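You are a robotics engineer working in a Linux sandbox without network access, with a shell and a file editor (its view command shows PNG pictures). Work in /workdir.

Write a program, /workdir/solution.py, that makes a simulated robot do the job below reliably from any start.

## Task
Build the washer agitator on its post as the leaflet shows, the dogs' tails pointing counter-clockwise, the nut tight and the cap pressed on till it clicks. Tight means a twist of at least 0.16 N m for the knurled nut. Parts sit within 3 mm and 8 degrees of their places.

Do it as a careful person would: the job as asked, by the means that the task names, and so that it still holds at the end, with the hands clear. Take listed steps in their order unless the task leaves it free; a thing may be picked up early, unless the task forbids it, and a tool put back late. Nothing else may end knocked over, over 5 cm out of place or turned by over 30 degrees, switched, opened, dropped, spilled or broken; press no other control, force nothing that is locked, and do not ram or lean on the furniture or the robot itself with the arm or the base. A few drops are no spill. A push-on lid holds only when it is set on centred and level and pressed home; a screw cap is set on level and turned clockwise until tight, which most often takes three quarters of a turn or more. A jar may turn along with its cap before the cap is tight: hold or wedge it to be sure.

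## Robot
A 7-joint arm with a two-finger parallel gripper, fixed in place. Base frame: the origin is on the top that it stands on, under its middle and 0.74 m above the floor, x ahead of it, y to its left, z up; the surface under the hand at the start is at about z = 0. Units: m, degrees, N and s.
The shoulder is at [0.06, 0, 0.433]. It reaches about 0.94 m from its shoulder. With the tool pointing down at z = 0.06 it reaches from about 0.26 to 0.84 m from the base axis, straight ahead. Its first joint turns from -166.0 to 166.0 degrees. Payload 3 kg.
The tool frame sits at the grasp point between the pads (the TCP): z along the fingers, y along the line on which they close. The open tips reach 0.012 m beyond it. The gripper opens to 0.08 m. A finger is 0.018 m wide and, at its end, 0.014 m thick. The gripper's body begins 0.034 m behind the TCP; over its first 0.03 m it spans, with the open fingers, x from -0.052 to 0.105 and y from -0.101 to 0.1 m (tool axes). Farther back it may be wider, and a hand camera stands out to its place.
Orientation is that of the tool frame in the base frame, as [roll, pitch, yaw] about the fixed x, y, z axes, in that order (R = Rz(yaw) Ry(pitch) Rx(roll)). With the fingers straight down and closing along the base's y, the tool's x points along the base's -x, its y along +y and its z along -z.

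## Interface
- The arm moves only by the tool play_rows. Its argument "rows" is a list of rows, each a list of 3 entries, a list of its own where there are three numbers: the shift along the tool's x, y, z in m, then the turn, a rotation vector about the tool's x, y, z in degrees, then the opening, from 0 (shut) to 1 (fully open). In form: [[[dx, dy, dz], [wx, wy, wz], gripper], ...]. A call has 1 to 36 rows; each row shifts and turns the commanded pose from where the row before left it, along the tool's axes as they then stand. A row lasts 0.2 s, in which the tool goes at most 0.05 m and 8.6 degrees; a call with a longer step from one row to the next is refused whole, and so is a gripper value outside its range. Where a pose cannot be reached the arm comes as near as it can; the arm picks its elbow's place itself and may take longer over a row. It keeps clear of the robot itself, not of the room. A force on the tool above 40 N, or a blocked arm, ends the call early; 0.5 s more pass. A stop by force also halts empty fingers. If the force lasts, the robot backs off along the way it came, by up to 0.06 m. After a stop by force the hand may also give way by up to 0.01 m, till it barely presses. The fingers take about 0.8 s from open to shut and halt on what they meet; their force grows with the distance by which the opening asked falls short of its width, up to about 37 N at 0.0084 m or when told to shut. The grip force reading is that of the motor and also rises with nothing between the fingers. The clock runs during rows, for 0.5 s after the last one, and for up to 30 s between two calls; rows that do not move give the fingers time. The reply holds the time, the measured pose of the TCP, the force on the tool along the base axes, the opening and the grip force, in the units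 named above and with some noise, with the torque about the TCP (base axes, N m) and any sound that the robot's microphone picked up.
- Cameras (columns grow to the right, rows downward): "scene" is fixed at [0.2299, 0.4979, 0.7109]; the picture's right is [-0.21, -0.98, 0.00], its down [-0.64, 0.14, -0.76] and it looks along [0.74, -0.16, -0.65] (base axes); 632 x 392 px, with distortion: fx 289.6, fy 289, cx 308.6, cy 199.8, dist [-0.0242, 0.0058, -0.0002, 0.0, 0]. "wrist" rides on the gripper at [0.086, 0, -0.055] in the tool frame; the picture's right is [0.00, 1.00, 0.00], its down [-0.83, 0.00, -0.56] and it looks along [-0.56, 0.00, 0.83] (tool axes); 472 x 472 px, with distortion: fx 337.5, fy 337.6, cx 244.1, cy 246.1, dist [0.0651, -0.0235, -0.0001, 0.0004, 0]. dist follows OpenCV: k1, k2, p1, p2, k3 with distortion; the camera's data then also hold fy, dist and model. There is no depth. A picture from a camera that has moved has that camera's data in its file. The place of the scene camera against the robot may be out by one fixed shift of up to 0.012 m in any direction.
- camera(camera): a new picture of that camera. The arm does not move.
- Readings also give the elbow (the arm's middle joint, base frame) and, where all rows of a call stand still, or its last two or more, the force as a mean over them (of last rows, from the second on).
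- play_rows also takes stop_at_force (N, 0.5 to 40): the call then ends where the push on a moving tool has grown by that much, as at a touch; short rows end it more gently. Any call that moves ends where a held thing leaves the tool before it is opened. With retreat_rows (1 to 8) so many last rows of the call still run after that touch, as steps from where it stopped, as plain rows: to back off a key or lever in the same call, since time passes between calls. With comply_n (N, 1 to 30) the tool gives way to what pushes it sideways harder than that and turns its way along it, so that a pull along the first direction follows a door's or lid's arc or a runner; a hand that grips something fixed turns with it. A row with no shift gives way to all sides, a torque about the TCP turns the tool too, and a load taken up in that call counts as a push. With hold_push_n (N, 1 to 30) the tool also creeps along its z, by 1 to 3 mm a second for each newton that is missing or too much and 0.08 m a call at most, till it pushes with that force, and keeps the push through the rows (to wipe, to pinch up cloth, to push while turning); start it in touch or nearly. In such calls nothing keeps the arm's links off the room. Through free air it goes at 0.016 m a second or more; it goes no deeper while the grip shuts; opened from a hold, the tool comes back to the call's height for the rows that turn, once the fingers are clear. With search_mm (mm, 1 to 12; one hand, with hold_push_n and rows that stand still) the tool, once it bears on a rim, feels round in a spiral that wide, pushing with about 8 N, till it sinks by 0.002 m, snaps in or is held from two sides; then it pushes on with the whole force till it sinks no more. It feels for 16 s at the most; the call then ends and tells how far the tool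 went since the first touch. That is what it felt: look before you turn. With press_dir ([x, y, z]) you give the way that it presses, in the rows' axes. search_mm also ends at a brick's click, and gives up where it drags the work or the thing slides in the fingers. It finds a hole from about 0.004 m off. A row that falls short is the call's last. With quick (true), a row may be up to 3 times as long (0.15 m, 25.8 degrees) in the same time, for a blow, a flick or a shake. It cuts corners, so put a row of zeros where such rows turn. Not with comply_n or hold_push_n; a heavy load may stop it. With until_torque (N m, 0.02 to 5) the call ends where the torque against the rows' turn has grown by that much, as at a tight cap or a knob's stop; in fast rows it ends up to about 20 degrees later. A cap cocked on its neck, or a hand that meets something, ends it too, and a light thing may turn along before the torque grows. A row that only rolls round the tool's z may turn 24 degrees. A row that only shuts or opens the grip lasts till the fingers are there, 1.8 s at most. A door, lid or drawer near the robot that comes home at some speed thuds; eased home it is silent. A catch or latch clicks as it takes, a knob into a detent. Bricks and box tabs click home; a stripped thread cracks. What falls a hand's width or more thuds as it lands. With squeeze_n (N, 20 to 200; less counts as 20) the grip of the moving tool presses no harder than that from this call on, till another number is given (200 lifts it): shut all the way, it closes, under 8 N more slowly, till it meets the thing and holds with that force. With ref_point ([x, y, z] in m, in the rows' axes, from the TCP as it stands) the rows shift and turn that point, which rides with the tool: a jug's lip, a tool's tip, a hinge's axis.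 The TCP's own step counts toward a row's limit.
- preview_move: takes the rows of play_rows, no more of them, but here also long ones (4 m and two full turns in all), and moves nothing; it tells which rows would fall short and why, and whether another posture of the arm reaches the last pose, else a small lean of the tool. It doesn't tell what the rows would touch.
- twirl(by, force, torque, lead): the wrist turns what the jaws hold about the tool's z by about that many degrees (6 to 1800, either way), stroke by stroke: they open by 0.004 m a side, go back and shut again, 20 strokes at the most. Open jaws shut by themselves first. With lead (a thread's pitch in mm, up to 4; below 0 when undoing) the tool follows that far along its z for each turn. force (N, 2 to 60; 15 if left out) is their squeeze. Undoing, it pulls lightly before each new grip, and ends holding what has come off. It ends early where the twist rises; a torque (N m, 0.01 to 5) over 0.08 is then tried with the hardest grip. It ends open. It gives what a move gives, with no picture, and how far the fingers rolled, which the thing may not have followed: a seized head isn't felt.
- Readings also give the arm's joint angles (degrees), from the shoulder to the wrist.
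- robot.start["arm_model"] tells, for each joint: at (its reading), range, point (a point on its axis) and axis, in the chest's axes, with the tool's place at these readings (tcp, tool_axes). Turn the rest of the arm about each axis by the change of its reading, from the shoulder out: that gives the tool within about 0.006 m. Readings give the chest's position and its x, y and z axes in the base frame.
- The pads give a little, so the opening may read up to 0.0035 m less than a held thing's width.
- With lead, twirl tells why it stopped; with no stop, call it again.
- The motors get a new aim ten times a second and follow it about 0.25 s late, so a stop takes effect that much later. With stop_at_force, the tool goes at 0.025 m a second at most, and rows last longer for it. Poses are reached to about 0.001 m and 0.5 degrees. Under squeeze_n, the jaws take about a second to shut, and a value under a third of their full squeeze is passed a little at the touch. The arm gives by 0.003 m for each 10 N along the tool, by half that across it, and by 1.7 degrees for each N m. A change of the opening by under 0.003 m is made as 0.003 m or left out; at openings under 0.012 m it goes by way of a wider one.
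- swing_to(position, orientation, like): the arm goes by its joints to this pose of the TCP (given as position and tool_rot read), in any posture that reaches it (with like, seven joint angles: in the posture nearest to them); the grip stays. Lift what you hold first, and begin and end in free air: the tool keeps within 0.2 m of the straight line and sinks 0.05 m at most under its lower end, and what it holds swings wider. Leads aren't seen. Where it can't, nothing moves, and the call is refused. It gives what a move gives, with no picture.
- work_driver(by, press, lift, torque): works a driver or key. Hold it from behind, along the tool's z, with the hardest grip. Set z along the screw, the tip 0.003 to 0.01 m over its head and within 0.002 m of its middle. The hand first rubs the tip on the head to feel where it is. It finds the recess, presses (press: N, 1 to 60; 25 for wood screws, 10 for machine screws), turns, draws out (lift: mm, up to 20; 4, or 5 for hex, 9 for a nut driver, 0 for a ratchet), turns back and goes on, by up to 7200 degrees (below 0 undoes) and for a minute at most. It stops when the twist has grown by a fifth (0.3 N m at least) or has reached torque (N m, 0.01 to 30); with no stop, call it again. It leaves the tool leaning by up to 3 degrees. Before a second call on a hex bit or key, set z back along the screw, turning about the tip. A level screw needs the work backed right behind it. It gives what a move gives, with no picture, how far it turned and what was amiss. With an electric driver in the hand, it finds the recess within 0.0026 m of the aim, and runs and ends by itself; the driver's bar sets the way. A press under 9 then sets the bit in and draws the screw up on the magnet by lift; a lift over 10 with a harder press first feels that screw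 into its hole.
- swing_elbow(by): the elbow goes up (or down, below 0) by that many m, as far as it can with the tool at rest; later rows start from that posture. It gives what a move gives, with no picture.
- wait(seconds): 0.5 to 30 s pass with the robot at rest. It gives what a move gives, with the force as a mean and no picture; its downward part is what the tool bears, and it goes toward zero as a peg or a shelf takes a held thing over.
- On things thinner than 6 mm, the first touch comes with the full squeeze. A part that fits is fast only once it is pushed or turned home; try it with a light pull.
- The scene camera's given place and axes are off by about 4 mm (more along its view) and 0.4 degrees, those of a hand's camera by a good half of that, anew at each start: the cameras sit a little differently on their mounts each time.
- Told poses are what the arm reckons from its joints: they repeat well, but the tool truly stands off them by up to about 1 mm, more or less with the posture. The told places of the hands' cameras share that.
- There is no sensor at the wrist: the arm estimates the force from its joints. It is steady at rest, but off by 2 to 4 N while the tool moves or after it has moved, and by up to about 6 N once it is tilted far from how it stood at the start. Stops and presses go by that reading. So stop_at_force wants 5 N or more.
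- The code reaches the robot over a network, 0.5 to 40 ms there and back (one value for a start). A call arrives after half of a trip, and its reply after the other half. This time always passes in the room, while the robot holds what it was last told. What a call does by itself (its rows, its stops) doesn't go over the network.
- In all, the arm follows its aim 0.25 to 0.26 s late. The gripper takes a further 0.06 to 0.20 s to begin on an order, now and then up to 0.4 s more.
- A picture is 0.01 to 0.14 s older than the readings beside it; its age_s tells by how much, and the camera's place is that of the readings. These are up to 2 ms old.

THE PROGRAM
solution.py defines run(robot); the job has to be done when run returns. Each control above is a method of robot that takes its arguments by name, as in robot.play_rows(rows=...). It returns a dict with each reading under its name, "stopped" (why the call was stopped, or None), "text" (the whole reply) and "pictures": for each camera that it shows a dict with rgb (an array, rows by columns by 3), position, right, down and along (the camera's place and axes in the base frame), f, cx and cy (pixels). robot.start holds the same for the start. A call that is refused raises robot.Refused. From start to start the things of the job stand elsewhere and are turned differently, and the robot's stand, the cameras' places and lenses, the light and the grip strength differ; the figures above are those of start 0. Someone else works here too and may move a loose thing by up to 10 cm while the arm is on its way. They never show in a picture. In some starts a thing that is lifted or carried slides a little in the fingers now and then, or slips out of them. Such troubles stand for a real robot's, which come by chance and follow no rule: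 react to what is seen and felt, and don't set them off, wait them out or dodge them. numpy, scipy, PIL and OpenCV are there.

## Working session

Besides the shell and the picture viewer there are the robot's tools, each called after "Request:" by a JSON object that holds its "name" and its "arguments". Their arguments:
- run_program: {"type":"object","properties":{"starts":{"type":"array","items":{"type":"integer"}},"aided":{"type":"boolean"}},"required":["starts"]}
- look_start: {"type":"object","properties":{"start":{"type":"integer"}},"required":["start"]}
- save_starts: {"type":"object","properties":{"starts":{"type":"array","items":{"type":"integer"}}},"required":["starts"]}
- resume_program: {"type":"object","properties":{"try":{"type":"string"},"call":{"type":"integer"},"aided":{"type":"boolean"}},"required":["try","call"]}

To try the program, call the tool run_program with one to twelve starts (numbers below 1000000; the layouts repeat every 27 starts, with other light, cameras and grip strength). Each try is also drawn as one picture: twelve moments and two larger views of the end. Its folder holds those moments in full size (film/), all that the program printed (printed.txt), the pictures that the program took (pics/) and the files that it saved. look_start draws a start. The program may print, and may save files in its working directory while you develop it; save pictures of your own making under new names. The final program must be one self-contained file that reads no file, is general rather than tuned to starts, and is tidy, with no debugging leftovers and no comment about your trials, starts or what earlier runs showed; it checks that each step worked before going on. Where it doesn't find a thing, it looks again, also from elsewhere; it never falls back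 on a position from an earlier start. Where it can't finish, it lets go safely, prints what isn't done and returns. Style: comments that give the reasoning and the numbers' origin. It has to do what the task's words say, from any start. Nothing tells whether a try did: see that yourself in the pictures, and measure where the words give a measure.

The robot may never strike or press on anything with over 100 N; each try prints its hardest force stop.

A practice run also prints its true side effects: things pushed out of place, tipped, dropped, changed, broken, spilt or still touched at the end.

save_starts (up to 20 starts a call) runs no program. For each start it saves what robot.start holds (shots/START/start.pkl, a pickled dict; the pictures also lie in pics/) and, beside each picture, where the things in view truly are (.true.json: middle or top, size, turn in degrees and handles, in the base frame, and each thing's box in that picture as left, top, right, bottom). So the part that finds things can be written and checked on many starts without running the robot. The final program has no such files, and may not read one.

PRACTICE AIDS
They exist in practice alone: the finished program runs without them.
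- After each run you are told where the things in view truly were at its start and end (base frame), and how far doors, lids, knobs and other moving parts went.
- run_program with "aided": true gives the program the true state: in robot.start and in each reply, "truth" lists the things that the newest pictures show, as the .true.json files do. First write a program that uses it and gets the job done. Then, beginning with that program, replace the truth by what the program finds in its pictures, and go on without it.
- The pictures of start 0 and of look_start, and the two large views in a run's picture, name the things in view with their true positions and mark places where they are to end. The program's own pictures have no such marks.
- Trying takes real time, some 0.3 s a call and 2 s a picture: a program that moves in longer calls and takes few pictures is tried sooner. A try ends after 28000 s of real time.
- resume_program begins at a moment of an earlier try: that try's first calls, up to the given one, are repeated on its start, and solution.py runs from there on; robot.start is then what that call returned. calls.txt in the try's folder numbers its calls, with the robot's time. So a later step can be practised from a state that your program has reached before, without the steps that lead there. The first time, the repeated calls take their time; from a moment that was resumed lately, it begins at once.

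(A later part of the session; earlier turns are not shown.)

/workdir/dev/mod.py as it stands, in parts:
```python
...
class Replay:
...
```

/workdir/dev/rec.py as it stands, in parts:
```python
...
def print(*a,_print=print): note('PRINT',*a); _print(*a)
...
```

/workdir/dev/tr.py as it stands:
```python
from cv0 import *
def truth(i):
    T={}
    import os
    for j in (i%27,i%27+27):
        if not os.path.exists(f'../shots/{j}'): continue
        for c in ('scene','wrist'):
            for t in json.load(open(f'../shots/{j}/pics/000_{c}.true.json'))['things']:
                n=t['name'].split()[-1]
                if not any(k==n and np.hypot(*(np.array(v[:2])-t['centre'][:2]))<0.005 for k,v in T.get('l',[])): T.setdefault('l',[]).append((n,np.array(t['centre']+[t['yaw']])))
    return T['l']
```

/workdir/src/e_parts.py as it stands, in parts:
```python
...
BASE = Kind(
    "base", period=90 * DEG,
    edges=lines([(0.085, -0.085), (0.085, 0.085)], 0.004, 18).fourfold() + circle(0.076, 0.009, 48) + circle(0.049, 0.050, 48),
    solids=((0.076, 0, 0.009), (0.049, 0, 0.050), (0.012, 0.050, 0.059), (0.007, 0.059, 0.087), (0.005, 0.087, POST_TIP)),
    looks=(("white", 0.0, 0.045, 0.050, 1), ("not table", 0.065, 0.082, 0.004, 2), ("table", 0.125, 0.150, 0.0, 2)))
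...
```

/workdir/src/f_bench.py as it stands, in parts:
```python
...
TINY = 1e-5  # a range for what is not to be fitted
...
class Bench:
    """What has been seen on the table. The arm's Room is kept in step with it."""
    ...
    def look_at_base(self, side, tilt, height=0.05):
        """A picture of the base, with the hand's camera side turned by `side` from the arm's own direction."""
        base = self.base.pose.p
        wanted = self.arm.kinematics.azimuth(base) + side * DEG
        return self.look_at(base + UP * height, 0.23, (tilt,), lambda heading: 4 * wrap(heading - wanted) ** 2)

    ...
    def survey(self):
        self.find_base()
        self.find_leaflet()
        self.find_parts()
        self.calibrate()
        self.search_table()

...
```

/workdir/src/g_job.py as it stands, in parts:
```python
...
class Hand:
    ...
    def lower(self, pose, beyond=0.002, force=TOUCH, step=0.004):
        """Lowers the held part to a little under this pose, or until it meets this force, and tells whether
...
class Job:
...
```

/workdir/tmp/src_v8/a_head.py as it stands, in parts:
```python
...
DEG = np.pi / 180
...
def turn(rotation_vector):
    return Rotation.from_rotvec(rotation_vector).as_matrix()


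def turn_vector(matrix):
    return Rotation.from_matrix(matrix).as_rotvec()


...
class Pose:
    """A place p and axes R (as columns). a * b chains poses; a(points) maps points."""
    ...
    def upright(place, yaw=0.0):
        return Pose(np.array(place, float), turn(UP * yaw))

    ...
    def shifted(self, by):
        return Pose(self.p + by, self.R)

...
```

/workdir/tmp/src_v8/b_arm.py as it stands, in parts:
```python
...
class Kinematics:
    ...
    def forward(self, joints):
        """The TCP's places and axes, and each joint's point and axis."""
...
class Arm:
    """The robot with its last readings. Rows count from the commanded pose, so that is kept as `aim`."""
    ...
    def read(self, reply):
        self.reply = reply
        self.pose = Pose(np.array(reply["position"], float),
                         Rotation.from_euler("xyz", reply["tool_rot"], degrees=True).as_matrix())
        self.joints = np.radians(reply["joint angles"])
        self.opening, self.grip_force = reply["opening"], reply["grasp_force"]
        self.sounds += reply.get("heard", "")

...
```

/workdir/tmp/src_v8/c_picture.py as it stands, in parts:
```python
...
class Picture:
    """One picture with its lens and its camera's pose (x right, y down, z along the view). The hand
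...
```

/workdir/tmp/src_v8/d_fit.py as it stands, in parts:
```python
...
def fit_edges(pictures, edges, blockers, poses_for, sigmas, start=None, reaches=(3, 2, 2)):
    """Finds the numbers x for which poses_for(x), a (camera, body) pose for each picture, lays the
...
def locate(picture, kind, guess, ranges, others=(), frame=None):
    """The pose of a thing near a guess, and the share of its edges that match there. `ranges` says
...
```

```bash
cd /workdir/dev; cat > t43.py <<'E'
from mod import *
import sys
for pat in sys.argv[1:]:
  for run in sorted(glob.glob(f'/workdir/runs/{pat}*')):
    r=Replay(run.split('/')[-1]); a=Arm(r); out=[]
    n=0
    for k,(name,kw,rep) in enumerate(r.log[:40]):
        if isinstance(rep,str): continue
        if name=='camera':
            n+=1
            told_=Picture(rep['pictures']['wrist']).camera; mine=a.pose*a.mount
            if n>=5: out.append('%s%s'%(((told_.p-mine.p)*1000).round(1),(turn_vector(told_.R@mine.R.T)/DEG).round(2)))
            if n>=10: break
        else: a.read(rep)
    print(run[-11:],*out)
E
python3 t43.py 039_start67 037_start67 039_start78 039_start72 | cut -c1-330; python3 - <<'E'
import pickle,glob
d=sorted(glob.glob('/workdir/runs/039_start67*'))[-1]
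L=pickle.load(open(d+'/log.pkl','rb'))
for k in (14,15,16,17): print(k,L[k][2]['text'][:900]); print({a:b for a,b in L[k][2].items() if a not in('text','pictures','truth')})
E
```

```text
039_start67 [ 1.2 -0.8  0.2][-0.03 -0.02  0.03] [ 1.7 -0.   0.2][ 0.02  0.03 -0.01] [ 0.8 -0.9  0.7][-0.01  0.03 -0.01] [ 0.2 -0.3  0.8][-0.   -0.    0.07] [-0.4  0.3  0.2][-0.    0.07  0.06] [0.9 0.5 1. ][ 0.02 -0.01  0.05]
037_start67 [ 1.4 -1.1  0.2][0.02 0.03 0.03] [ 1.7 -0.   0.3][ 0.06 -0.01 -0.  ] [ 0.9 -0.7  0.9][ 0.04 -0.04  0.1 ] [ 0.2 -0.1  0.9][ 0.01 -0.    0.07] [-0.1  0.1 -0.1][-0.02 -0.02  0.03] [0.7 0.8 1.1][ 0.02 -0.01  0.01]
039_start78 [-1.2 -0.4  0.1][0.14 0.05 0.06] [-0.7 -0.9  0.1][0.08 0.08 0.06] [-0.9  0.1  0.2][ 0.04 -0.02  0.04] [-0.3 -0.2 -0.3][-0.   -0.01  0.12] [0.3 0.3 0.1][0.02 0.03 0.05] [-0.2 -0.7 -0.3][0.04 0.07 0.12]
039_start72 [-0.2 -0.9 -0.1][-0.03  0.06 -0.06] [ 0.2 -0.8 -0.3][-0.1   0.06 -0.01] [-0.4 -0.6  0.2][-0.01  0.13 -0.06] [0.1 0.1 0. ][ 0.06  0.03 -0.05] [ 0.2 -0.1  0.2][-0.05 -0.    0.01] [ 0.8 -0.3  0. ][-0.13 -0.06 -0.07]
14 t: 26.4
position: [0.4932, 0.0407, 0.1785]
tool_rot: [-180.0, -44.2, -89.9]
wrist_force: [-2.3, -0.4, -0.2]
ft_torque: [0.23, -0.35, 0.43]
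opening: 0.0801
grasp_force: 0.1
joint angles: [19.4, 20.1, -1.2, 136.7, -53.6, 54.8, -27.5]
elbow: [0.2362, 0.06, 0.702]
chest position: [-0.0001, -0.0001, 0.4331]
chest axes: [[1.0, 0.0, 0.0], [0.0, 1.0, 0.0], [0.0, 0.0, 1.0]]
{'stopped': None, 't': 26.4, 'position': [0.4932, 0.0407, 0.1785], 'tool_rot': [-180.0, -44.2, -89.9], 'wrist_force': [-2.3, -0.4, -0.2], 'ft_torque': [0.23, -0.35, 0.43], 'opening': 0.0801, 'grasp_force': 0.1, 'joint angles': [19.4, 20.1, -1.2, 136.7, -53.6, 54.8, -27.5], 'elbow': [0.2362, 0.06, 0.702], 'chest position': [-0.0001, -0.0001, 0.4331], 'chest axes': [[1.0, 0.0, 0.0], [0.0, 1.0, 0.0], [0.0, 0.0, 1.0]]}
15 taken
{'stopped': None, 'taken': ''}
16 t: 28.5
position: [0.5545, -0.0216, 0.1779]
tool_rot: [-179.7, -44.1, 179.8]
wrist_force: [0.8, 0.4, -0.1]
ft_torque: [-0.39, 0.17, 0.12]
opening: 0.0801
grasp_force: 0.0
joint angles: [-1.6, 39.1, -0.3, 100.3, -1.3, 84.6, -1.2]
elbow: [0.3231, -0.008, 0.6262]
chest position: [-0.0001, -0.0001, 0.4331]
chest axes: [[1.0, -0.0001, 0.0], [0.0001, 1.0, 0.0], [0.0, 0.0, 1.0]]
{'stopped': None, 't': 28.5, 'position': [0.5545, -0.0216, 0.1779], 'tool_rot': [-179.7, -44.1, 179.8], 'wrist_force': [0.8, 0.4, -0.1], 'ft_torque': [-0.39, 0.17, 0.12], 'opening': 0.0801, 'grasp_force': 0.0, 'joint angles': [-1.6, 39.1, -0.3, 100.3, -1.3, 84.6, -1.2], 'elbow': [0.3231, -0.008, 0.6262], 'chest position': [-0.0001, -0.0001, 0.4331], 'chest axes': [[1.0, -0.0001, 0.0], [0.0001, 1.0, 0.0], [0.0, 0.0, 1.0]]}
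17 taken
{'stopped': None, 'taken': ''}
```

```bash
cd /workdir/dev; cat > t44.py <<'E'
# stores the calibration inputs of runs, for quick experiments
from mod import *
import mod,sys,os
class Done(Exception): pass
def cal(self):
    arm=self.arm
    n=len(self.survey_pictures)
    pictures = self.survey_pictures + [self.look_at_base(*view) for view in ((-90, 44), (180, 44), (180, 0), (90, 44))]
    r=arm.robot
    tb=[t for t in r.start['truth'] if 'base' in t['name'].lower()]
    data=dict(mount=(arm.mount.p,arm.mount.R),base=(self.base.pose.p,self.base.pose.R),truth=tb,
      pics=[dict(rgb=p.rgb.astype(np.uint8),focal=p.focal,middle=p.middle,dist=p.dist,usable=p.usable>0.5,tool=(p.tool.p,p.tool.R)) for p in pictures])
    pickle.dump(data,open(f'/workdir/tmp/cal/{name}.pkl','wb')); raise Done
Bench.calibrate=cal
os.makedirs('/workdir/tmp/cal',exist_ok=True)
for pat in sys.argv[1:]:
  for run in sorted(glob.glob(f'/workdir/runs/{pat}*')):
    name=run.split('/')[-1]
    job=Job(Replay(name))
    try: job.bench.survey()
    except Done: pass
    except Exception as e: print(name,'X',repr(e))
E
(python3 t44.py 036 039_start6 039_start8 > ../tmp/o1.txt 2>&1 & python3 t44.py 037 039_start7 > ../tmp/o2.txt 2>&1; wait); cat ../tmp/o1.txt ../tmp/o2.txt; ls ../tmp/cal; python3 -c "
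import pickle; d=pickle.load(open('/workdir/tmp/cal/039_start67.pkl','rb')); print(d['truth'], d['base'])"
```

```text
036_start54.pkl
036_start55.pkl
036_start56.pkl
036_start57.pkl
036_start58.pkl
036_start59.pkl
036_start60.pkl
036_start61.pkl
036_start62.pkl
037_start63.pkl
037_start64.pkl
037_start65.pkl
037_start66.pkl
037_start67.pkl
037_start68.pkl
037_start69.pkl
037_start70.pkl
037_start71.pkl
039_start67.pkl
039_start72.pkl
039_start73.pkl
039_start74.pkl
039_start75.pkl
039_start76.pkl
039_start77.pkl
039_start78.pkl
039_start79.pkl
039_start80.pkl
[] (array([ 0.49298384, -0.02159523,  0.        ]), array([[ 9.99999159e-01,  1.29715643e-03, -9.50101613e-10],
       [-1.29715643e-03,  9.99999159e-01,  2.63959000e-09],
       [ 9.53524775e-10, -2.63835535e-09,  1.00000000e+00]]))
```

```bash
cd /workdir/dev; python3 - <<'E'
import pickle,glob
d=sorted(glob.glob('/workdir/runs/039_start67*'))[-1]
L=pickle.load(open(d+'/log.pkl','rb'))
for t in L[0][2]['truth']: print({k:v for k,v in t.items() if k!='box'})
E
cat > cal.py <<'E'
from mod import *
def load(name):
    d=pickle.load(open(f'/workdir/tmp/cal/{name}.pkl','rb')); mount=Pose(*d['mount']); pics=[]
    for q in d['pics']:
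        p=Picture.__new__(Picture); p.rgb=q['rgb'].astype(np.float32); p.focal,p.middle,p.dist=q['focal'],q['middle'],q['dist']
        p.usable=q['usable'].astype(np.float32); p.tool=Pose(*q['tool']); p.camera=p.tool*mount; pics.append(p)
    return mount,Pose(*d['base']),pics
NAMES=sorted(os.path.basename(f)[:-4] for f in glob.glob('/workdir/tmp/cal/*.pkl'))
E
cat > t45.py <<'E'
from cal import *
import sys
for name in sys.argv[1:]:
    mount,base,pics=load(name); print(name,base.p)
    for p in pics:
        q,m=locate(p,BASE,base,(0.012,0.012,0.008,TINY,TINY,3*DEG))
        print((q.p*1000).round(1),round(q.yaw/DEG,2),'%.2f'%m)
E
python3 t45.py 039_start67 037_start67 039_start78 039_start72
```

```text
{'name': 'bearing ring', 'centre': [0.783, 0.082, 0.005], 'size': [0.052, 0.052, 0.01], 'yaw': 82.0, 'tilt': 0, 'foot_top_z': [0.0, 0.01]}
{'name': 'ratchet cam', 'centre': [0.637, 0.079, 0.017], 'size': [0.077, 0.077, 0.034], 'yaw': -59.0, 'tilt': 0, 'foot_top_z': [0.0, 0.034]}
{'name': 'ratchet dog', 'centre': [0.488, 0.182, 0.006], 'size': [0.012, 0.026, 0.012], 'yaw': -67.0, 'tilt': 0, 'foot_top_z': [0.0, 0.012]}
{'name': 'ratchet dog', 'centre': [0.789, -0.001, 0.006], 'size': [0.012, 0.026, 0.012], 'yaw': 124.0, 'tilt': 0, 'foot_top_z': [0.0, 0.012]}
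{'name': 'ratchet dog', 'centre': [0.733, 0.196, 0.006], 'size': [0.012, 0.026, 0.012], 'yaw': 37.0, 'tilt': 0, 'foot_top_z': [0.0, 0.012]}
{'name': 'ratchet dog', 'centre': [0.772, -0.119, 0.006], 'size': [0.012, 0.026, 0.012], 'yaw': -128.0, 'tilt': 0, 'foot_top_z': [0.0, 0.012]}
{'name': 'dog keeper', 'centre': [0.648, -0.062, 0.008], 'size': [0.075, 0.075, 0.015], 'yaw': -48.0, 'tilt': 0, 'foot_top_z': [0.0, 0.015]}
{'name': 'spiral auger', 'centre': [0.3, 0.05, 0.041], 'size': [0.105, 0.116, 0.082], 'yaw': -78.0, 'tilt': 0, 'foot_top_z': [0.0, 0.082]}
{'name': 'knurled nut', 'centre': [0.319, -0.126, 0.01], 'size': [0.027, 0.027, 0.02], 'yaw': -50.0, 'tilt': 0, 'foot_top_z': [0.0, 0.02]}
{'name': 'agitator cap', 'centre': [0.173, 0.098, 0.016], 'size': [0.054, 0.054, 0.031], 'yaw': 67.0, 'tilt': 0, 'foot_top_z': [0.0, 0.031]}
039_start67 [ 0.493  -0.0216  0.    ]
[493.  -21.6   0.3] -0.06 0.91
[494.4 -19.2   0.3] -0.22 0.90
[493.7 -16.4  -0.3] -0.11 0.89
[490.6 -15.7  -0.8] -0.05 0.81
[489.1 -18.6   0.5] -0.08 0.91
[490.4 -21.3   0.3] -0.08 0.94
[488.1 -16.2  -0.8] -0.27 0.87
[492.7 -17.9  -0.6] -0.05 0.88
[492.8 -19.2   1.3] -0.15 0.81
[491.2 -22.8  -1.2] -0.29 0.85
037_start67 [ 0.4929 -0.0217  0.    ]
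[492.9 -21.6   0.4] -0.13 0.92
[494.3 -19.   -0. ] -0.31 0.88
[493.5 -16.2  -0.5] -0.13 0.88
[491.  -16.   -0.9] -0.11 0.81
[489.3 -18.8  -0.1] 0.01 0.91
[490.2 -21.5   0.2] -0.05 0.93
[487.7 -16.7  -1. ] -0.42 0.90
[492.7 -17.7  -0.7] -0.04 0.88
[492.1 -18.9   1.4] -0.18 0.82
[491.2 -22.9  -1.1] -0.28 0.84
039_start78 [0.4893 0.0312 0.    ]
[488.4  30.9  -3. ] -0.1 0.90
[488.7  30.7  -3.9] 0.04 0.91
[489.3  30.9  -3.9] -0.08 0.87
[489.6  31.6  -3. ] 0.05 0.86
[489.1  31.3  -2.8] 0.03 0.90
[488.7  31.6  -2.6] -0.01 0.89
[489.9  28.8  -3.1] -0.04 0.85
[488.3  30.1  -2.7] -0.23 0.86
[490.8  29.3  -3.1] -0.21 0.87
[489.4  31.4  -2.5] -0.1 0.89
039_start72 [0.4871 0.0311 0.    ]
[490.3  26.5   0.5] -0.29 0.78
[493.3  27.8  -1. ] -0.28 0.86
[493.3  31.8  -0.5] -0.26 0.78
[490.1  33.4  -0.8] -0.22 0.76
[487.1  31.1   0.5] -0.11 0.84
[487.3  28.1   0.6] -0.26 0.80
[490.   31.4  -1.1] -0.33 0.73
[491.9  29.6  -1.1] -0.19 0.89
[492.6  30.1   0.3] -0.24 0.78
[490.   28.   -1.3] -0.01 0.80
```

```bash
cd /workdir/dev; cat > t46.py <<'E'
from cal import *
import sys,time
def calib(mount0,base,pictures,sig,zs=0.001):
    post=[0]*(len(pictures)-4)+[1,2,3,4]
    def poses_for(x):
        mount=mount0*Pose(x[:3],turn(x[3:6])); e=x[10:].reshape(-1,3); b=Pose.upright(base.p+x[6:9],base.yaw+x[9])
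        return [((p.tool*mount).shifted(e[k]),b) for p,k in zip(pictures,post)]
    sigmas=[0.003,0.003,0.005]+[0.4*DEG]*3+[0.005,0.005,zs,2*DEG]+[sig]*15
    return fit_edges(pictures,BASE.edges,BASE.blockers,poses_for,sigmas,reaches=(12,8,5,3,2,2))
if __name__=='__main__':
  out={}
  for name in (sys.argv[2:] or NAMES):
    mount,base,pics=load(name); t=time.time()
    x,m=calib(mount,base,pics,float(sys.argv[1])); out[name]=x
    print(name[-7:],'mount',(x[:3]*1000).round(1),(x[3:6]/DEG).round(2),'base',(x[6:9]*1000).round(1),'m %.2f'%m,'e',*(x[10:].reshape(-1,3)*1000).round(1),'%.0fs'%(time.time()-t))
  if not sys.argv[2:]: pickle.dump(out,open(f'../tmp/calx_{sys.argv[1]}.pkl','wb'))
E
(python3 t46.py 0.0007 > ../tmp/o1.txt 2>&1 & python3 t46.py 0.000001 > ../tmp/o2.txt 2>&1; wait); cut -c1-200 ../tmp/o1.txt; cut -c1-85 ../tmp/o2.txt
```

```text
start54 mount [ 0.8 -0.4 -1.3] [ 0.01 -0.    0.09] base [ 0.5 -1.4 -0.2] m 0.82 e [0.1 0.2 0.4] [ 0.3 -0.1 -0.1] [-0.1  0.1 -0.3] [-0.5 -0.2  0.2] [ 0.2  0.1 -0.1] 1s
start55 mount [-1.6  1.8 -6.2] [-0.07  0.09 -0.06] base [-2.1  0.4 -0.1] m 0.80 e [-0.1 -0.   0.5] [ 0.1 -0.2 -0.3] [ 0.4  0.1 -0.4] [-0.3 -0.1  0.2] [-0.1  0.3  0.1] 1s
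start56 mount [1.4 2.4 1.7] [-0.2   0.13  0.09] base [ 2.   4.9 -0.3] m 0.86 e [ 0.2 -0.   0.4] [-0.  -0.2  0. ] [ 0.  -0.1  0. ] [-0.3  0.2 -0.2] [ 0.1  0.1 -0.1] 1s
start57 mount [ 1.4  3.7 -6.1] [ 0.23  0.16 -0.11] base [ 1.4  0.9 -0.2] m 0.89 e [-0.  -0.   0.2] [ 0.1  0.  -0. ] [ 0.   0.2 -0.3] [-0.2 -0.2  0.1] [0.  0.  0.2] 1s
start58 mount [ 2.4 -0.  -0.2] [ 0.21  0.11 -0.29] base [ 2.8  1.1 -0.4] m 0.85 e [ 0.1 -0.1  0.4] [-0.  -0.3 -0. ] [ 0.1 -0.1  0. ] [-0.4  0.3 -0.1] [ 0.2  0.1 -0.1] 1s
start59 mount [-0.7  0.2 -3.5] [ 0.22  0.35 -0.01] base [-2.5  2.1 -0.2] m 0.87 e [ 0.1 -0.2  0.6] [-0.2  0.  -0.1] [ 0.1 -0.1  0.1] [-0.1  0.1 -0.4] [ 0.1  0.2 -0.1] 1s
start60 mount [ 0.6  0.6 -3.4] [-0.12 -0.18  0.29] base [ 0.1 -0.  -0.3] m 0.89 e [-0.1 -0.1  0.3] [-0.1 -0.3 -0.2] [ 0.2 -0.2 -0.1] [-0.1  0.4  0. ] [ 0.1  0.2 -0. ] 1s
start61 mount [ 1.7 -0.8 -1.8] [-0.02 -0.17  0.27] base [ 1.7  1.1 -0. ] m 0.83 e [0.2 0.1 0.3] [ 0.1 -0.3 -0.2] [ 0.3 -0.1  0. ] [-0.5 -0.1  0.1] [-0.   0.2 -0.3] 1s
start62 mount [-1.4  5.3 -1. ] [-0.08  0.02 -0.1 ] base [ 2.5 -4.  -0.2] m 0.84 e [-0.2  0.2 -0.1] [0.1 0.1 0.1] [ 0.1  0.  -0.1] [-0.1 -0.4  0.4] [ 0.1  0.2 -0.2] 1s
start63 mount [1.4 0.4 1.9] [-0.12  0.06 -0.12] base [-2.4  0.4 -0.2] m 0.84 e [ 0.4 -0.1  0.2] [ 0.  -0.2 -0.2] [ 0.1  0.1 -0.2] [-0.4 -0.   0. ] [0.  0.1 0.3] 1s
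start64 mount [0.3 0.1 0.4] [0.23 0.02 0.06] base [-1.2  1.5 -0.8] m 0.89 e [-0.1  0.5  0.2] [ 0.  -0.4  0.1] [-0.  -0.  -0.1] [-0.1 -0.   0.1] [ 0.3 -0.   0.1] 1s
start65 mount [-2.6  1.7  0.8] [-0.18 -0.16 -0.14] base [-0.8  5.3  0. ] m 0.75 e [0.2 0.1 0.2] [ 0.   0.1 -0.1] [-0.1  0.1 -0.3] [-0.4 -0.6  0.2] [ 0.3  0.2 -0. ] 1s
start66 mount [ 0.1  1.5 -2.4] [-0.05 -0.13  0.15] base [ 0.4 -0.5  0.3] m 0.88 e [ 0.9 -0.1  0.3] [-0.   0.2 -0. ] [-0.3 -0.1 -0.3] [-0.3  0.3  0.2] [-0.3 -0.3 -0.4] 1s
start67 mount [-0.5 -1.7  1. ] [ 0.15 -0.22  0.08] base [-2.5  2.  -1.3] m 0.88 e [-1.5 -0.7  0.5] [ 1.  -0.4  0.2] [ 0.3 -0.3  0.2] [-0.4  0.7 -0.4] [0.7 0.7 0.2] 1s
start68 mount [-0.3 -0.5  2. ] [0.16 0.13 0.27] base [-0.3 -1.4 -0.1] m 0.87 e [ 0.2 -0.2  0.3] [ 0.2  0.1 -0. ] [ 0.1 -0.1 -0.1] [-0.2  0.  -0. ] [-0.2  0.3 -0.1] 1s
start69 mount [0.8 0.1 2.2] [ 0.06 -0.05 -0.3 ] base [-0.4  1.2 -0.2] m 0.89 e [-0.2  0.1 -0.1] [ 0.  -0.2  0.2] [ 0.2 -0.1 -0.3] [-0.5 -0.1  0. ] [0.5 0.3 0.2] 1s
start70 mount [ 0.2 -0.7  4.9] [-0.05 -0.17 -0.13] base [ 2.5 -0.7  0.1] m 0.77 e [-0.2  0.1  0.3] [ 0.1 -0.2 -0.2] [ 0.2 -0.2 -0.2] [-0.3  0.1  0.2] [ 0.3  0.3 -0.1] 1s
start71 mount [-0.1 -0.4  2.5] [-0.03 -0.02 -0.21] base [-0.9 -1.1 -0.1] m 0.85 e [-0.   0.3 -0. ] [-0.  -0.5 -0. ] [ 0.4  0.3 -0.3] [-0.2 -0.3  0.2] [-0.2  0.2  0.3] 1s
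start67 mount [-0.2 -1.7  1.1] [ 0.16 -0.23 -0.01] base [-2.5  2.  -1.3] m 0.89 e [-1.3 -0.6  0.5] [ 1.  -0.7  0.1] [ 0.5 -0.3  0.1] [-0.8  0.9 -0.4] [0.6 0.6 0.3] 1s
start72 mount [-0.1 -0.9 -1.2] [ 0.24  0.01 -0.23] base [ 2.9 -1.4  0.3] m 0.83 e [-0.1  0.   0.1] [ 0.1  0.1 -0.1] [-0.   0.1 -0.1] [-0.2 -0.2  0.1] [ 0.2 -0.  -0.2] 1s
start73 mount [-0.3 -0.7  0.9] [-0.32  0.11 -0.06] base [2.2 1.3 0.1] m 0.74 e [ 0.3 -0.   0.3] [ 0.2 -0.   0.1] [-0.  -0.  -0.1] [-0.6  0.1 -0.1] [ 0.1 -0.  -0.2] 1s
start74 mount [ 2.3 -0.2  3.4] [-0.12  0.09  0.11] base [-4.1 -0.9  0.3] m 0.81 e [-0.   0.1  0. ] [-0.  -0.2 -0.1] [ 0.4  0.1 -0. ] [-0.4 -0.2  0. ] [ 0.1  0.2 -0.1] 1s
start75 mount [1.3 0.4 0. ] [-0.09  0.18  0.22] base [ 3.6 -1.  -0.1] m 0.89 e [0.2 0.  0.2] [ 0.2 -0.1 -0.1] [ 0.1  0.1 -0.3] [-0.4 -0.1  0.1] [-0.1  0.1 -0. ] 1s
start76 mount [2.1 0.5 0.4] [-0.18  0.27  0.08] base [-3.2 -3.7  0.1] m 0.84 e [-0.3  0.   0.3] [ 0.4 -0.1 -0.2] [0.3 0.2 0. ] [-0.4 -0.2  0.1] [ 0.   0.2 -0.2] 1s
start77 mount [-0.7  2.3  0.7] [0.23 0.07 0.2 ] base [-0.6 -0.2  0. ] m 0.81 e [0.1 0.4 0.4] [ 0.2  0.1 -0. ] [-0.   0.1 -0.4] [-0.1 -0.5  0. ] [-0.1 -0.1 -0.1] 1s
start78 mount [ 1.1  0.  -2.9] [-0.17 -0.12  0.08] base [ 0.2 -0.9 -0.2] m 0.88 e [ 0.6 -0.8  0.3] [0.1 0.2 0.1] [-0.1 -0.2 -0.1] [-0.2  0.4  0.1] [-0.3  0.3 -0.3] 1s
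start79 mount [0.9 0.3 3.7] [-0.06 -0.11 -0.16] base [-1.6  1.9  0.4] m 0.83 e [0.4 0.4 0.4] [ 0.1 -0.3 -0.1] [-0.  -0.  -0.3] [-0.7 -0.1  0.2] [ 0.3 -0.1 -0.4] 1s
start80 mount [ 1.3  1.4 -0.6] [-0.09  0.18 -0.05] base [ 0.2  3.7 -0.3] m 0.92 e [0.2 0.4 0.6] [ 0.1 -0.2 -0.1] [-0.3  0.3 -0.4] [-0.2 -0.5 -0. ] [ 0.2 -0.1  0.1] 1s
start54 mount [ 0.9 -1.3 -1.8] [-0.12  0.    0.09] base [ 0.4 -1.5  0.3] m 0.81 e [-0
start55 mount [-1.9  1.4 -6.4] [-0.14  0.13 -0.06] base [-2.1  0.4 -0.1] m 0.80 e [-0
start56 mount [1.7 2.1 1.5] [-0.26  0.08  0.1 ] base [ 1.9  5.  -0.2] m 0.85 e [0. 0.
start57 mount [ 1.5  3.6 -6.2] [ 0.2   0.13 -0.09] base [ 1.4  0.9 -0.1] m 0.88 e [-0
start58 mount [ 2.6 -0.5 -0.4] [ 0.14  0.08 -0.29] base [ 2.7  1.2 -0.4] m 0.85 e [0.
start59 mount [-0.8 -0.3 -3.8] [ 0.13  0.37 -0.05] base [-2.5  2.2 -0. ] m 0.86 e [ 0
start60 mount [ 0.7  0.2 -3.8] [-0.2  -0.2   0.33] base [ 0.2  0.  -0. ] m 0.89 e [-0
start61 mount [ 1.5 -1.2 -2. ] [-0.09 -0.14  0.28] base [1.5 1.1 0.2] m 0.82 e [0. 0.
start62 mount [-1.   4.9 -1.4] [-0.15 -0.05 -0.07] base [ 2.5 -4.1  0.2] m 0.83 e [-0
start63 mount [ 1.7 -0.4  1.4] [-0.24 -0.   -0.08] base [-2.6  0.4  0.1] m 0.84 e [ 0
start64 mount [-0.2  0.3  0.6] [0.26 0.08 0.09] base [-1.2  1.2 -0.9] m 0.86 e [-0.  
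start65 mount [-2.8  1.1  0.5] [-0.27 -0.11 -0.22] base [-0.9  5.3  0.4] m 0.73 e [0.
start66 mount [ 0.1 -0.1 -3.9] [-0.32 -0.08  0.04] base [-0.4 -0.5  0.5] m 0.76 e [ 0
start67 mount [0.9 0.4 1.5] [ 0.4  -0.27 -0.26] base [-1.1  2.7 -1.1] m 0.72 e [-0.  
start68 mount [ 0.1 -1.   1.6] [0.07 0.03 0.37] base [-0.5 -1.4  0. ] m 0.87 e [ 0. -
start69 mount [ 1.6 -0.8  1.6] [-0.08 -0.18 -0.24] base [-0.5  1.2  0.3] m 0.88 e [-0
start70 mount [-0.2 -1.   4.6] [-0.1  -0.09 -0.18] base [ 2.5 -0.7  0.3] m 0.78 e [-0
start71 mount [-0.9 -0.8  2.5] [-0.06  0.14 -0.31] base [-0.9 -1.2 -0.3] m 0.81 e [0.
start67 mount [ 1.3 -2.3  2.5] [ 0.2  -0.17 -0.61] base [-1.2  2.6 -3.2] m 0.75 e [-0
start72 mount [-0.2 -1.1 -1.4] [ 0.2   0.02 -0.24] base [ 2.9 -1.4  0.5] m 0.82 e [-0
start73 mount [-0.3 -1.2  0.6] [-0.4   0.1  -0.03] base [2.1 1.3 0.3] m 0.74 e [0. 0.
start74 mount [ 1.7 -0.7  3.1] [-0.2   0.2   0.02] base [-4.1 -0.9  0.5] m 0.80 e [-0
start75 mount [ 1.4 -0.  -0.1] [-0.15  0.13  0.26] base [ 3.5 -1.1  0.2] m 0.89 e [ 0
start76 mount [ 1.7  0.7 -0.4] [-0.22  0.33  0.06] base [-3.  -3.8  0.6] m 0.83 e [-0
start77 mount [-0.8  1.6  0.2] [0.12 0.05 0.27] base [-0.6 -0.3  0.5] m 0.80 e [0. 0.
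start78 mount [ 2.4 -1.2 -2.8] [-0.31 -0.27  0.01] base [-0.3 -0.2 -0.5] m 0.78 e [ 0
start79 mount [ 0.9 -0.5  3.4] [-0.18 -0.07 -0.22] base [-1.8  1.9  0.8] m 0.82 e [0.
start80 mount [ 0.4  0.8 -1.1] [-0.2   0.39 -0.22] base [-0.   3.7  0.1] m 0.88 e [0.
```

```bash
cd /workdir/dev; cat > t47.py <<'E'
from cal import *
ims=[]
for name,k in (('039_start67',2),('039_start72',7),('039_start78',3)):
    mount,base,pics=load(name); p=pics[k]
    ims.append(cv2.resize(p.rgb[200:400].astype(np.uint8),None,fx=2.5,fy=2.5,interpolation=cv2.INTER_CUBIC))
cv2.imwrite('../tmp/m.png',np.vstack(ims)[:,:,::-1])
E
python3 t47.py
```

```text
(no output)
```

View /workdir/tmp/m.png

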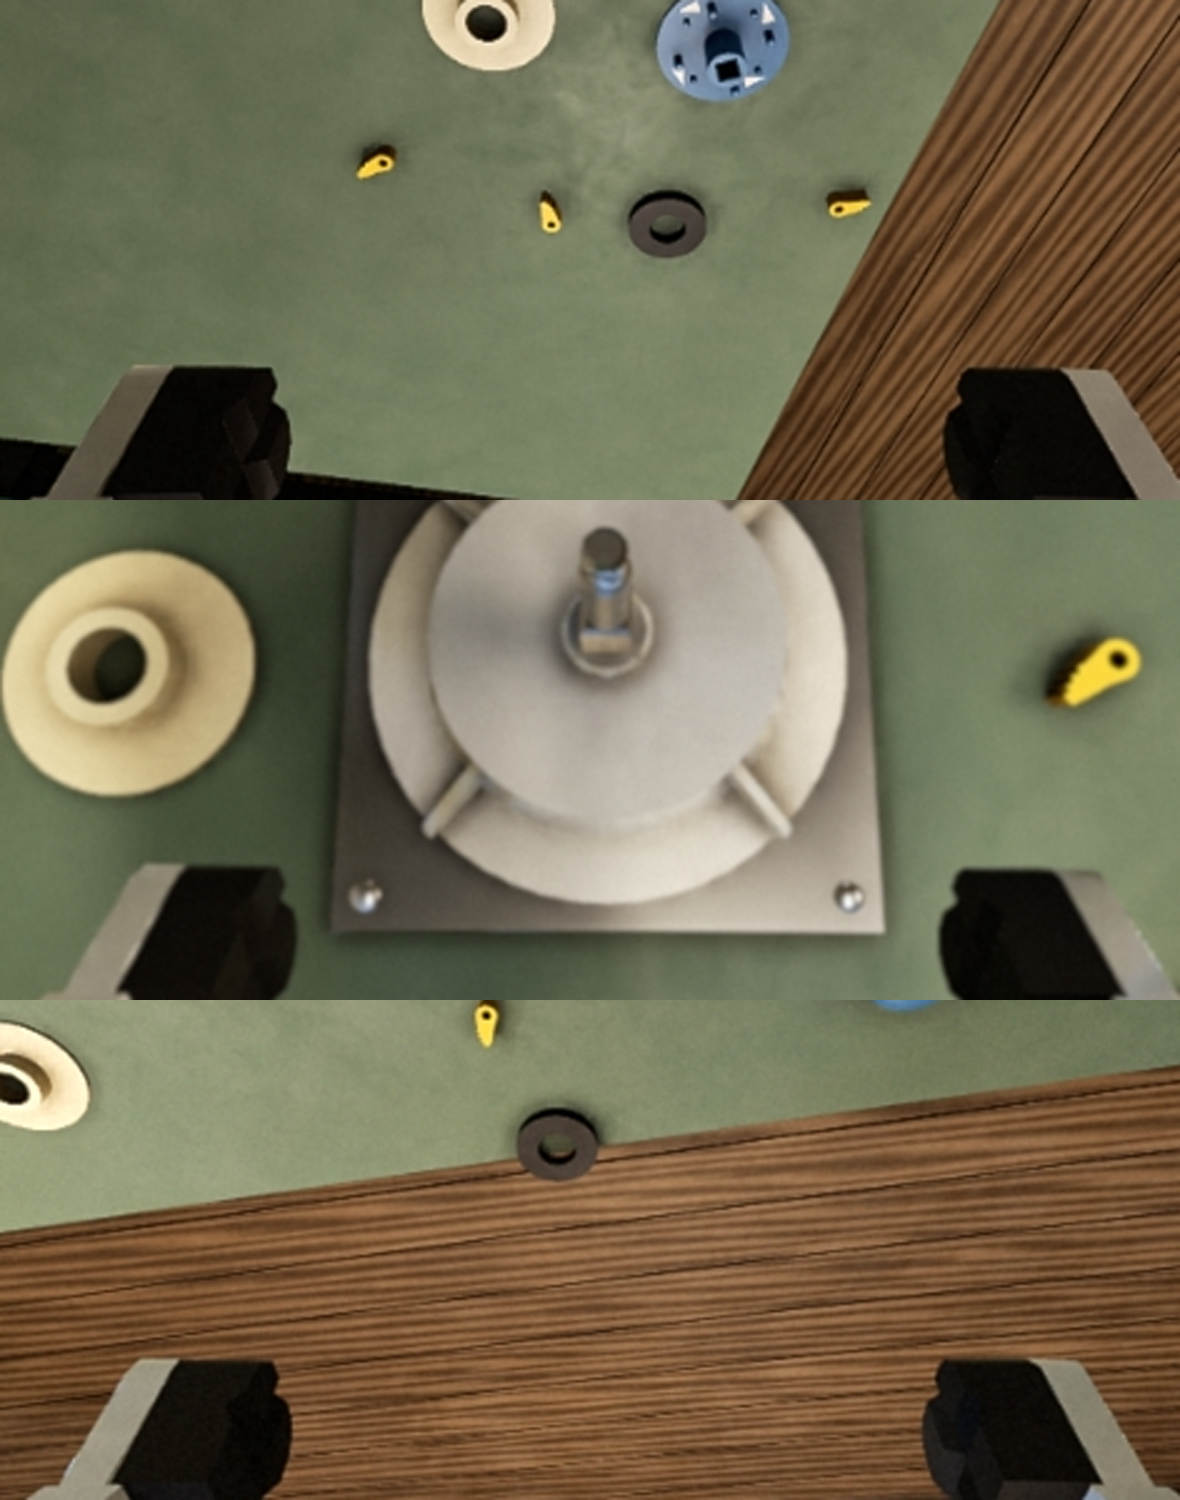

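```bash
cd /workdir/dev; cat > t48.py <<'E'
from cal import *
import sys
def finger_points(pics):
    # brightest background per pixel, so that the dark fingers stand out
    im=np.percentile(np.stack([p.rgb[...,1] for p in pics]),70,axis=0)
    g=cv2.GaussianBlur(im.astype(np.float32),(0,0),0.7)
    out=[]
    for side,(u0,u1) in ((-1,(60,135)),(1,(345,420))):
        dark=(g[320:400,u0:u1]<35)
        vs,us=np.nonzero(dark); vt=np.percentile(vs,1)+320
        row=np.nonzero(g[int(vt)+4,u0:u1]<35)[0]+u0
        uc=int(row.max()-12 if side<0 else row.min()+12)
        def cross(prof,x0):
            lo,hi=prof[-1],prof[0]; t=(lo+hi)/2; k=np.nonzero(prof<t)[0][0]; return x0+k-1+(prof[k-1]-t)/(prof[k-1]-prof[k])
        v=cross(g[int(vt)-7:int(vt)+6,uc-6:uc+7].mean(1),int(vt)-7)
        vv=int(round(v))+29
        rr=g[vv-2:vv+3].mean(0); row=np.nonzero(rr[u0:u1]<35)[0]+u0
        if side<0: e=row.max(); u=-cross(rr[e-5:e+8][::-1],-(e+7))
        else: e=row.min(); u=cross(rr[e-7:e+6],e-7)
        out+=[(uc,v),(u,vv)]
    return np.array(out,float)
def back(p,mount,px,x0):
    K=np.array([[p.focal[0],0,p.middle[0]],[0,p.focal[1],p.middle[1]],[0,0,1]])
    n=cv2.undistortPoints(px[None],K,p.dist)[0] if px.ndim==1 else cv2.undistortPoints(px[:,None],K,p.dist)[:,0]
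    d=np.c_[n,np.ones(len(n))]@mount.R.T
    return mount.p+d*((x0-mount.p[0])/d[:,0])[:,None]
if __name__=='__main__':
  F={}
  for n in NAMES:
    mount,base,pics=load(n); F[n]=(mount,pics[0],finger_points(pics))
  for tag in ['none']+sys.argv[1:]:
    X=pickle.load(open(f'../tmp/calx_{tag}.pkl','rb')) if tag!='none' else {n:np.zeros(6) for n in NAMES}
    rows=[]
    for n in NAMES:
        mount,p,px=F[n]; x=X[n]; m=mount*Pose(x[:3],turn(x[3:6]))
        q=back(p,m,px,0.009)*1000
        rows.append([(q[0,2]+q[2,2])/2,(q[1,1]+q[3,1])/2,q[3,1]-q[1,1],q[0,2]-q[2,2]])
    rows=np.array(rows); print(tag,'mean z,y,width,roll',rows.mean(0),'sd',rows.std(0),'max',np.abs(rows-np.median(rows,0)).max(0),[NAMES[i][-2:] for i in np.abs(rows-np.median(rows,0)).argmax(0)])
E
python3 t48.py 0.000001 0.0007
```

```text
none mean z,y,width,roll [ 9.6502 -0.3009 66.8141 -0.2692] sd [2.3803 1.1184 1.2885 1.0515] max [7.6882 2.573  3.0416 5.3788] ['62', '65', '62', '59']
0.000001 mean z,y,width,roll [ 9.2484  0.2765 66.8436 -0.3472] sd [0.7631 0.4716 0.5025 1.0334] max [2.6594 1.6898 1.6628 5.4162] ['67', '67', '67', '59']
0.0007 mean z,y,width,roll [ 8.9373  0.1365 66.467  -0.267 ] sd [0.7321 0.2515 0.2884 1.006 ] max [2.6437 0.6332 0.7085 5.3887] ['59', '67', '59', '59']
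```

```bash
cd /workdir/dev; sed -i "s/    rows=np.array(rows); print/    rows=np.array(rows); rows[NAMES.index('036_start59')]=np.median(rows,0); print/" t48.py
cat > t49.py <<'E'
from cal import *
import sys,time
def joints_of(name):
    r=Replay(name); a=Arm(r); J=[]
    for k,(nm,kw,rep) in enumerate(r.log[:60]):
        if isinstance(rep,str): continue
        if nm=='camera': J.append((a.pose,a.joints))
        else: a.read(rep)
    return a.kinematics,J
def calib(kin,J,mount0,base,pictures,sig,sig2):
    js=np.array([next(j for q,j in J if np.allclose(q.p,p.tool.p) and np.allclose(q.R,p.tool.R)) for p in pictures])
    _,_,pts,axs=kin.forward(js)
    post=[0]*(len(pictures)-4)+[1,2,3,4]
    def poses_for(x):
        mount=mount0*Pose(x[:3],turn(x[3:6])); b=Pose.upright(base.p+x[6:9],base.yaw+x[9]); d=x[10:17]; e=x[17:].reshape(-1,3)
        out=[]
        for p,pt,ax,k in zip(pictures,pts,axs,post):
            t=Pose(p.tool.p+d@np.cross(ax,p.tool.p-pt)+e[k],turn(d@ax)@p.tool.R); out.append((t*mount,b))
        return out
    sigmas=[0.003,0.003,0.005]+[0.4*DEG]*3+[0.005,0.005,0.001,2*DEG]+[sig*DEG]*7+[sig2]*15
    return fit_edges(pictures,BASE.edges,BASE.blockers,poses_for,sigmas,reaches=(12,8,5,3,2,2))
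out={}
for name in NAMES:
    mount,base,pics=load(name); kin,J=joints_of(name)
    x,m=calib(kin,J,mount,base,pics,float(sys.argv[1]),float(sys.argv[2])); out[name]=x
    print(name[-7:],'mount',(x[:3]*1000).round(1),(x[3:6]/DEG).round(2),'base',(x[6:9]*1000).round(1),'m %.2f'%m,'d',(x[10:17]/DEG).round(2),'e %.2f'%(x[17:].std()*1000))
pickle.dump(out,open(f'../tmp/calx_j{sys.argv[1]}_{sys.argv[2]}.pkl','wb'))
E
(python3 t49.py 0.1 0.0002 > ../tmp/o1.txt 2>&1 & python3 t46.py 0.0004 > ../tmp/o2.txt 2>&1; wait); cut -c1-200 ../tmp/o1.txt | sed -n '1,4p;11,14p;19p;26p'; grep start67 ../tmp/o2.txt;  python3 t48.py 0.000001 0.0004 0.0007 j0.1_0.0002
```

```text
start54 mount [ 1.  -1.1 -1.7] [-0.09 -0.01  0.09] base [ 0.7 -1.6  0.2] m 0.82 d [ 0.01  0.03 -0.04 -0.05  0.01  0.01  0.01] e 0.07
start55 mount [-1.7  1.8 -6.6] [-0.11  0.09 -0.02] base [-2.8  0.6 -0.3] m 0.80 d [ 0.    0.03  0.02  0.03  0.01  0.01 -0.01] e 0.06
start56 mount [1.6 2.1 1.5] [-0.25  0.13  0.02] base [ 2.1  4.5 -0.5] m 0.86 d [-0.01  0.05 -0.03 -0.01 -0.03 -0.01  0.  ] e 0.04
start57 mount [ 1.4  3.8 -6.2] [ 0.21  0.14 -0.07] base [ 1.1  1.  -0.2] m 0.88 d [ 0.    0.04  0.02 -0.01  0.01  0.01 -0.01] e 0.03
start64 mount [0.2 0.2 0.2] [0.23 0.03 0.06] base [-1.5  1.4 -0.5] m 0.90 d [-0.   -0.03 -0.04 -0.01  0.04  0.08  0.  ] e 0.03
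start65 mount [-2.6  1.   0.5] [-0.28 -0.18 -0.12] base [-0.6  5.6  0.4] m 0.74 d [-0.02  0.03  0.03 -0.04  0.03 -0.01 -0.01] e 0.05
start66 mount [ 0.1  0.3 -2. ] [-0.15 -0.12  0.12] base [ 1.6 -0.7  0.2] m 0.87 d [ 0.   -0.02 -0.02 -0.05 -0.06 -0.12  0.01] e 0.06
start67 mount [-0.3 -0.9  0.5] [ 0.18 -0.21 -0.01] base [-3.   1.7 -0.1] m 0.88 d [-0.   -0.02  0.01 -0.08 -0.14  0.28  0.01] e 0.08
start67 mount [ 0.  -1.2  0.1] [ 0.13 -0.22 -0.1 ] base [-3.6  1.5 -0.2] m 0.88 d [-0.    0.02 -0.02 -0.05 -0.14  0.26  0.  ] e 0.09
start78 mount [ 1.1 -0.6 -2.7] [-0.22 -0.11  0.04] base [ 0.8 -0.6 -0.3] m 0.88 d [ 0.   -0.01  0.07 -0.02 -0.12 -0.06  0.01] e 0.06
start67 mount [-0.6 -2.   1. ] [ 0.11 -0.21  0.09] base [-2.6  2.  -1.5] m 0.88 e [-1.4 -0.6  0.2] [ 0.8 -0.2 -0. ] [ 0.3 -0.2 -0. ] [-0.4  0.5 -0. ] [0.7 0.5 0.1] 1s
start67 mount [-0.2 -2.2  1. ] [ 0.1  -0.24  0.01] base [-2.6  2.1 -1.3] m 0.88 e [-1.3 -0.6  0.3] [ 0.9 -0.4 -0.1] [ 0.5 -0.2 -0.1] [-0.6  0.8 -0.1] [0.5 0.4 0.1] 1s
none mean z,y,width,roll [ 9.704  -0.3227 66.9079 -0.0771] sd [2.3439 1.1084 1.1766 0.3264] max [7.6845 2.617  3.0411 0.6804] ['62', '65', '62', '69']
0.000001 mean z,y,width,roll [ 9.3414  0.2688 66.8661 -0.1537] sd [0.5672 0.4709 0.4888 0.2495] max [2.659  1.7019 1.6952 1.0098] ['67', '67', '67', '67']
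0.0004 mean z,y,width,roll [ 9.1787  0.1298 66.6489 -0.0745] sd [0.5959 0.2492 0.2718 0.1057] max [1.8738 0.7154 0.8187 0.2163] ['67', '67', '56', '61']
0.0007 mean z,y,width,roll [ 9.0317  0.1269 66.4924 -0.0745] sd [0.525  0.2471 0.2595 0.1073] max [1.5749 0.6327 0.7012 0.2137] ['67', '67', '56', '71']
j0.1_0.0002 mean z,y,width,roll [ 9.1941  0.1706 66.8108 -0.0962] sd [0.3001 0.2197 0.289  0.0921] max [0.7665 0.5537 0.7125 0.222 ] ['71', '58', '56', '60']
```

```bash
cd /workdir/dev; (python3 t49.py 0.2 0.000001 > ../tmp/o2.txt 2>&1 & python3 t49.py 0.1 0.000001 > ../tmp/o3.txt 2>&1; wait); cut -c1-7,58-200 ../tmp/o3.txt; grep start67 ../tmp/o2.txt; python3 t48.py j0.1_0.0002 j0.1_0.000001 j0.2_0.000001
```

```text
start54 0.8 -1.8  0.3] m 0.82 d [ 0.01  0.04 -0.06 -0.07  0.    0.02  0.01] e 0.00
start55-3.   0.6 -0.4] m 0.80 d [ 0.    0.04  0.02  0.04  0.01  0.01 -0.01] e 0.00
start561  4.4 -0.6] m 0.86 d [-0.01  0.06 -0.04 -0.01 -0.03 -0.02  0.  ] e 0.00
start57 1.   0.9 -0.2] m 0.88 d [ 0.    0.04  0.02 -0.01  0.01  0.01 -0.01] e 0.00
start58 2.5  0.6 -0.4] m 0.85 d [-0.    0.02 -0.05  0.01 -0.03 -0.01 -0.02] e 0.00
start597  2.9 -0.6] m 0.86 d [-0.    0.04  0.05  0.04 -0.   -0.04 -0.01] e 0.00
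start60-0.5  0.2 -0.1] m 0.88 d [ 0.    0.01 -0.01  0.04 -0.04  0.01  0.02] e 0.00
start61 0.7  1.  -0.3] m 0.82 d [-0.    0.07 -0.02  0.04  0.01 -0.02  0.02] e 0.00
start62 3.1 -4.3  0.3] m 0.82 d [ 0.01  0.01 -0.08 -0.01 -0.02  0.01 -0.01] e 0.00
start63-2.8  0.8 -0.4] m 0.84 d [-0.    0.06  0.05  0.01  0.01 -0.04 -0.  ] e 0.00
start641.3 -0.5] m 0.90 d [-0.   -0.02 -0.05 -0.01  0.04  0.09  0.  ] e 0.00
start65-0.7  5.9  0.2] m 0.73 d [-0.02  0.02  0.06 -0.05  0.04 -0.   -0.  ] e 0.00
start66 1.4 -0.7  0.2] m 0.87 d [ 0.    0.   -0.02 -0.05 -0.06 -0.13  0.01] e 0.00
start67-2.9  1.6  0.1] m 0.88 d [-0.   -0.02  0.   -0.1  -0.14  0.32  0.01] e 0.00
start686 -1.1 -0.1] m 0.87 d [ 0.    0.01  0.05  0.01 -0.03 -0.02  0.01] e 0.00
start69-1.   0.6  0.2] m 0.89 d [-0.    0.06 -0.05 -0.    0.    0.05 -0.02] e 0.00
start70 1.9 -1.   0.2] m 0.77 d [ 0.    0.06 -0.05 -0.01 -0.01  0.04 -0.01] e 0.00
start71-2.5 -1.4 -0.8] m 0.84 d [ 0.    0.04 -0.    0.13  0.05 -0.04 -0.  ] e 0.00
start67-3.6  1.4  0. ] m 0.87 d [-0.    0.03 -0.03 -0.07 -0.15  0.29  0.  ] e 0.00
start72 3.  -1.   0.5] m 0.83 d [ 0.    0.02  0.03 -0.03  0.03  0.02 -0.01] e 0.00
start732.3 0.8 0.4] m 0.73 d [-0.    0.06 -0.05 -0.04 -0.04 -0.01 -0.01] e 0.00
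start74-4.9 -0.7  0.3] m 0.81 d [ 0.    0.03  0.01  0.05  0.04 -0.    0.01] e 0.00
start75 3.  -1.2 -0.1] m 0.89 d [ 0.    0.05 -0.    0.02 -0.01 -0.02  0.01] e 0.00
start76-3.7 -4.7  0.2] m 0.84 d [ 0.01  0.05 -0.06  0.01 -0.    0.06 -0.  ] e 0.00
start776 -0.5 -0.2] m 0.81 d [ 0.    0.05 -0.01  0.02  0.01 -0.07  0.01] e 0.00
start78 0.6 -0.5 -0.5] m 0.88 d [ 0.    0.01  0.08 -0.01 -0.12 -0.08  0.01] e 0.00
start79-1.5  1.1  0.4] m 0.81 d [-0.    0.1  -0.11 -0.05  0.02 -0.03 -0.01] e 0.00
start800.7 3.8 0. ] m 0.91 d [-0.01 -0.01 -0.02 -0.05  0.08 -0.02 -0.01] e 0.00
start67 mount [-0.3 -0.9  0.2] [ 0.17 -0.19 -0.05] base [-2.7  1.4  0.2] m 0.89 d [-0.02  0.03 -0.   -0.18 -0.15  0.35  0.02] e 0.00
start67 mount [-0.  -1.4 -0.3] [ 0.08 -0.19 -0.15] base [-3.5  1.1 -0.1] m 0.88 d [-0.01  0.12 -0.05 -0.15 -0.17  0.31 -0.01] e 0.00
none mean z,y,width,roll [ 9.704  -0.3227 66.9079 -0.0771] sd [2.3439 1.1084 1.1766 0.3264] max [7.6845 2.617  3.0411 0.6804] ['62', '65', '62', '69']
j0.1_0.0002 mean z,y,width,roll [ 9.1941  0.1706 66.8108 -0.0962] sd [0.3001 0.2197 0.289  0.0921] max [0.7665 0.5537 0.7125 0.222 ] ['71', '58', '56', '60']
j0.1_0.000001 mean z,y,width,roll [ 9.2477  0.1745 66.9163 -0.097 ] sd [0.3091 0.2216 0.3207 0.0974] max [0.814  0.594  0.6979 0.2347] ['71', '65', '56', '60']
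j0.2_0.000001 mean z,y,width,roll [ 9.2154  0.1737 66.9772 -0.1074] sd [0.3114 0.2235 0.3279 0.1069] max [0.7779 0.563  0.7176 0.2831] ['71', '65', '71', '60']
```

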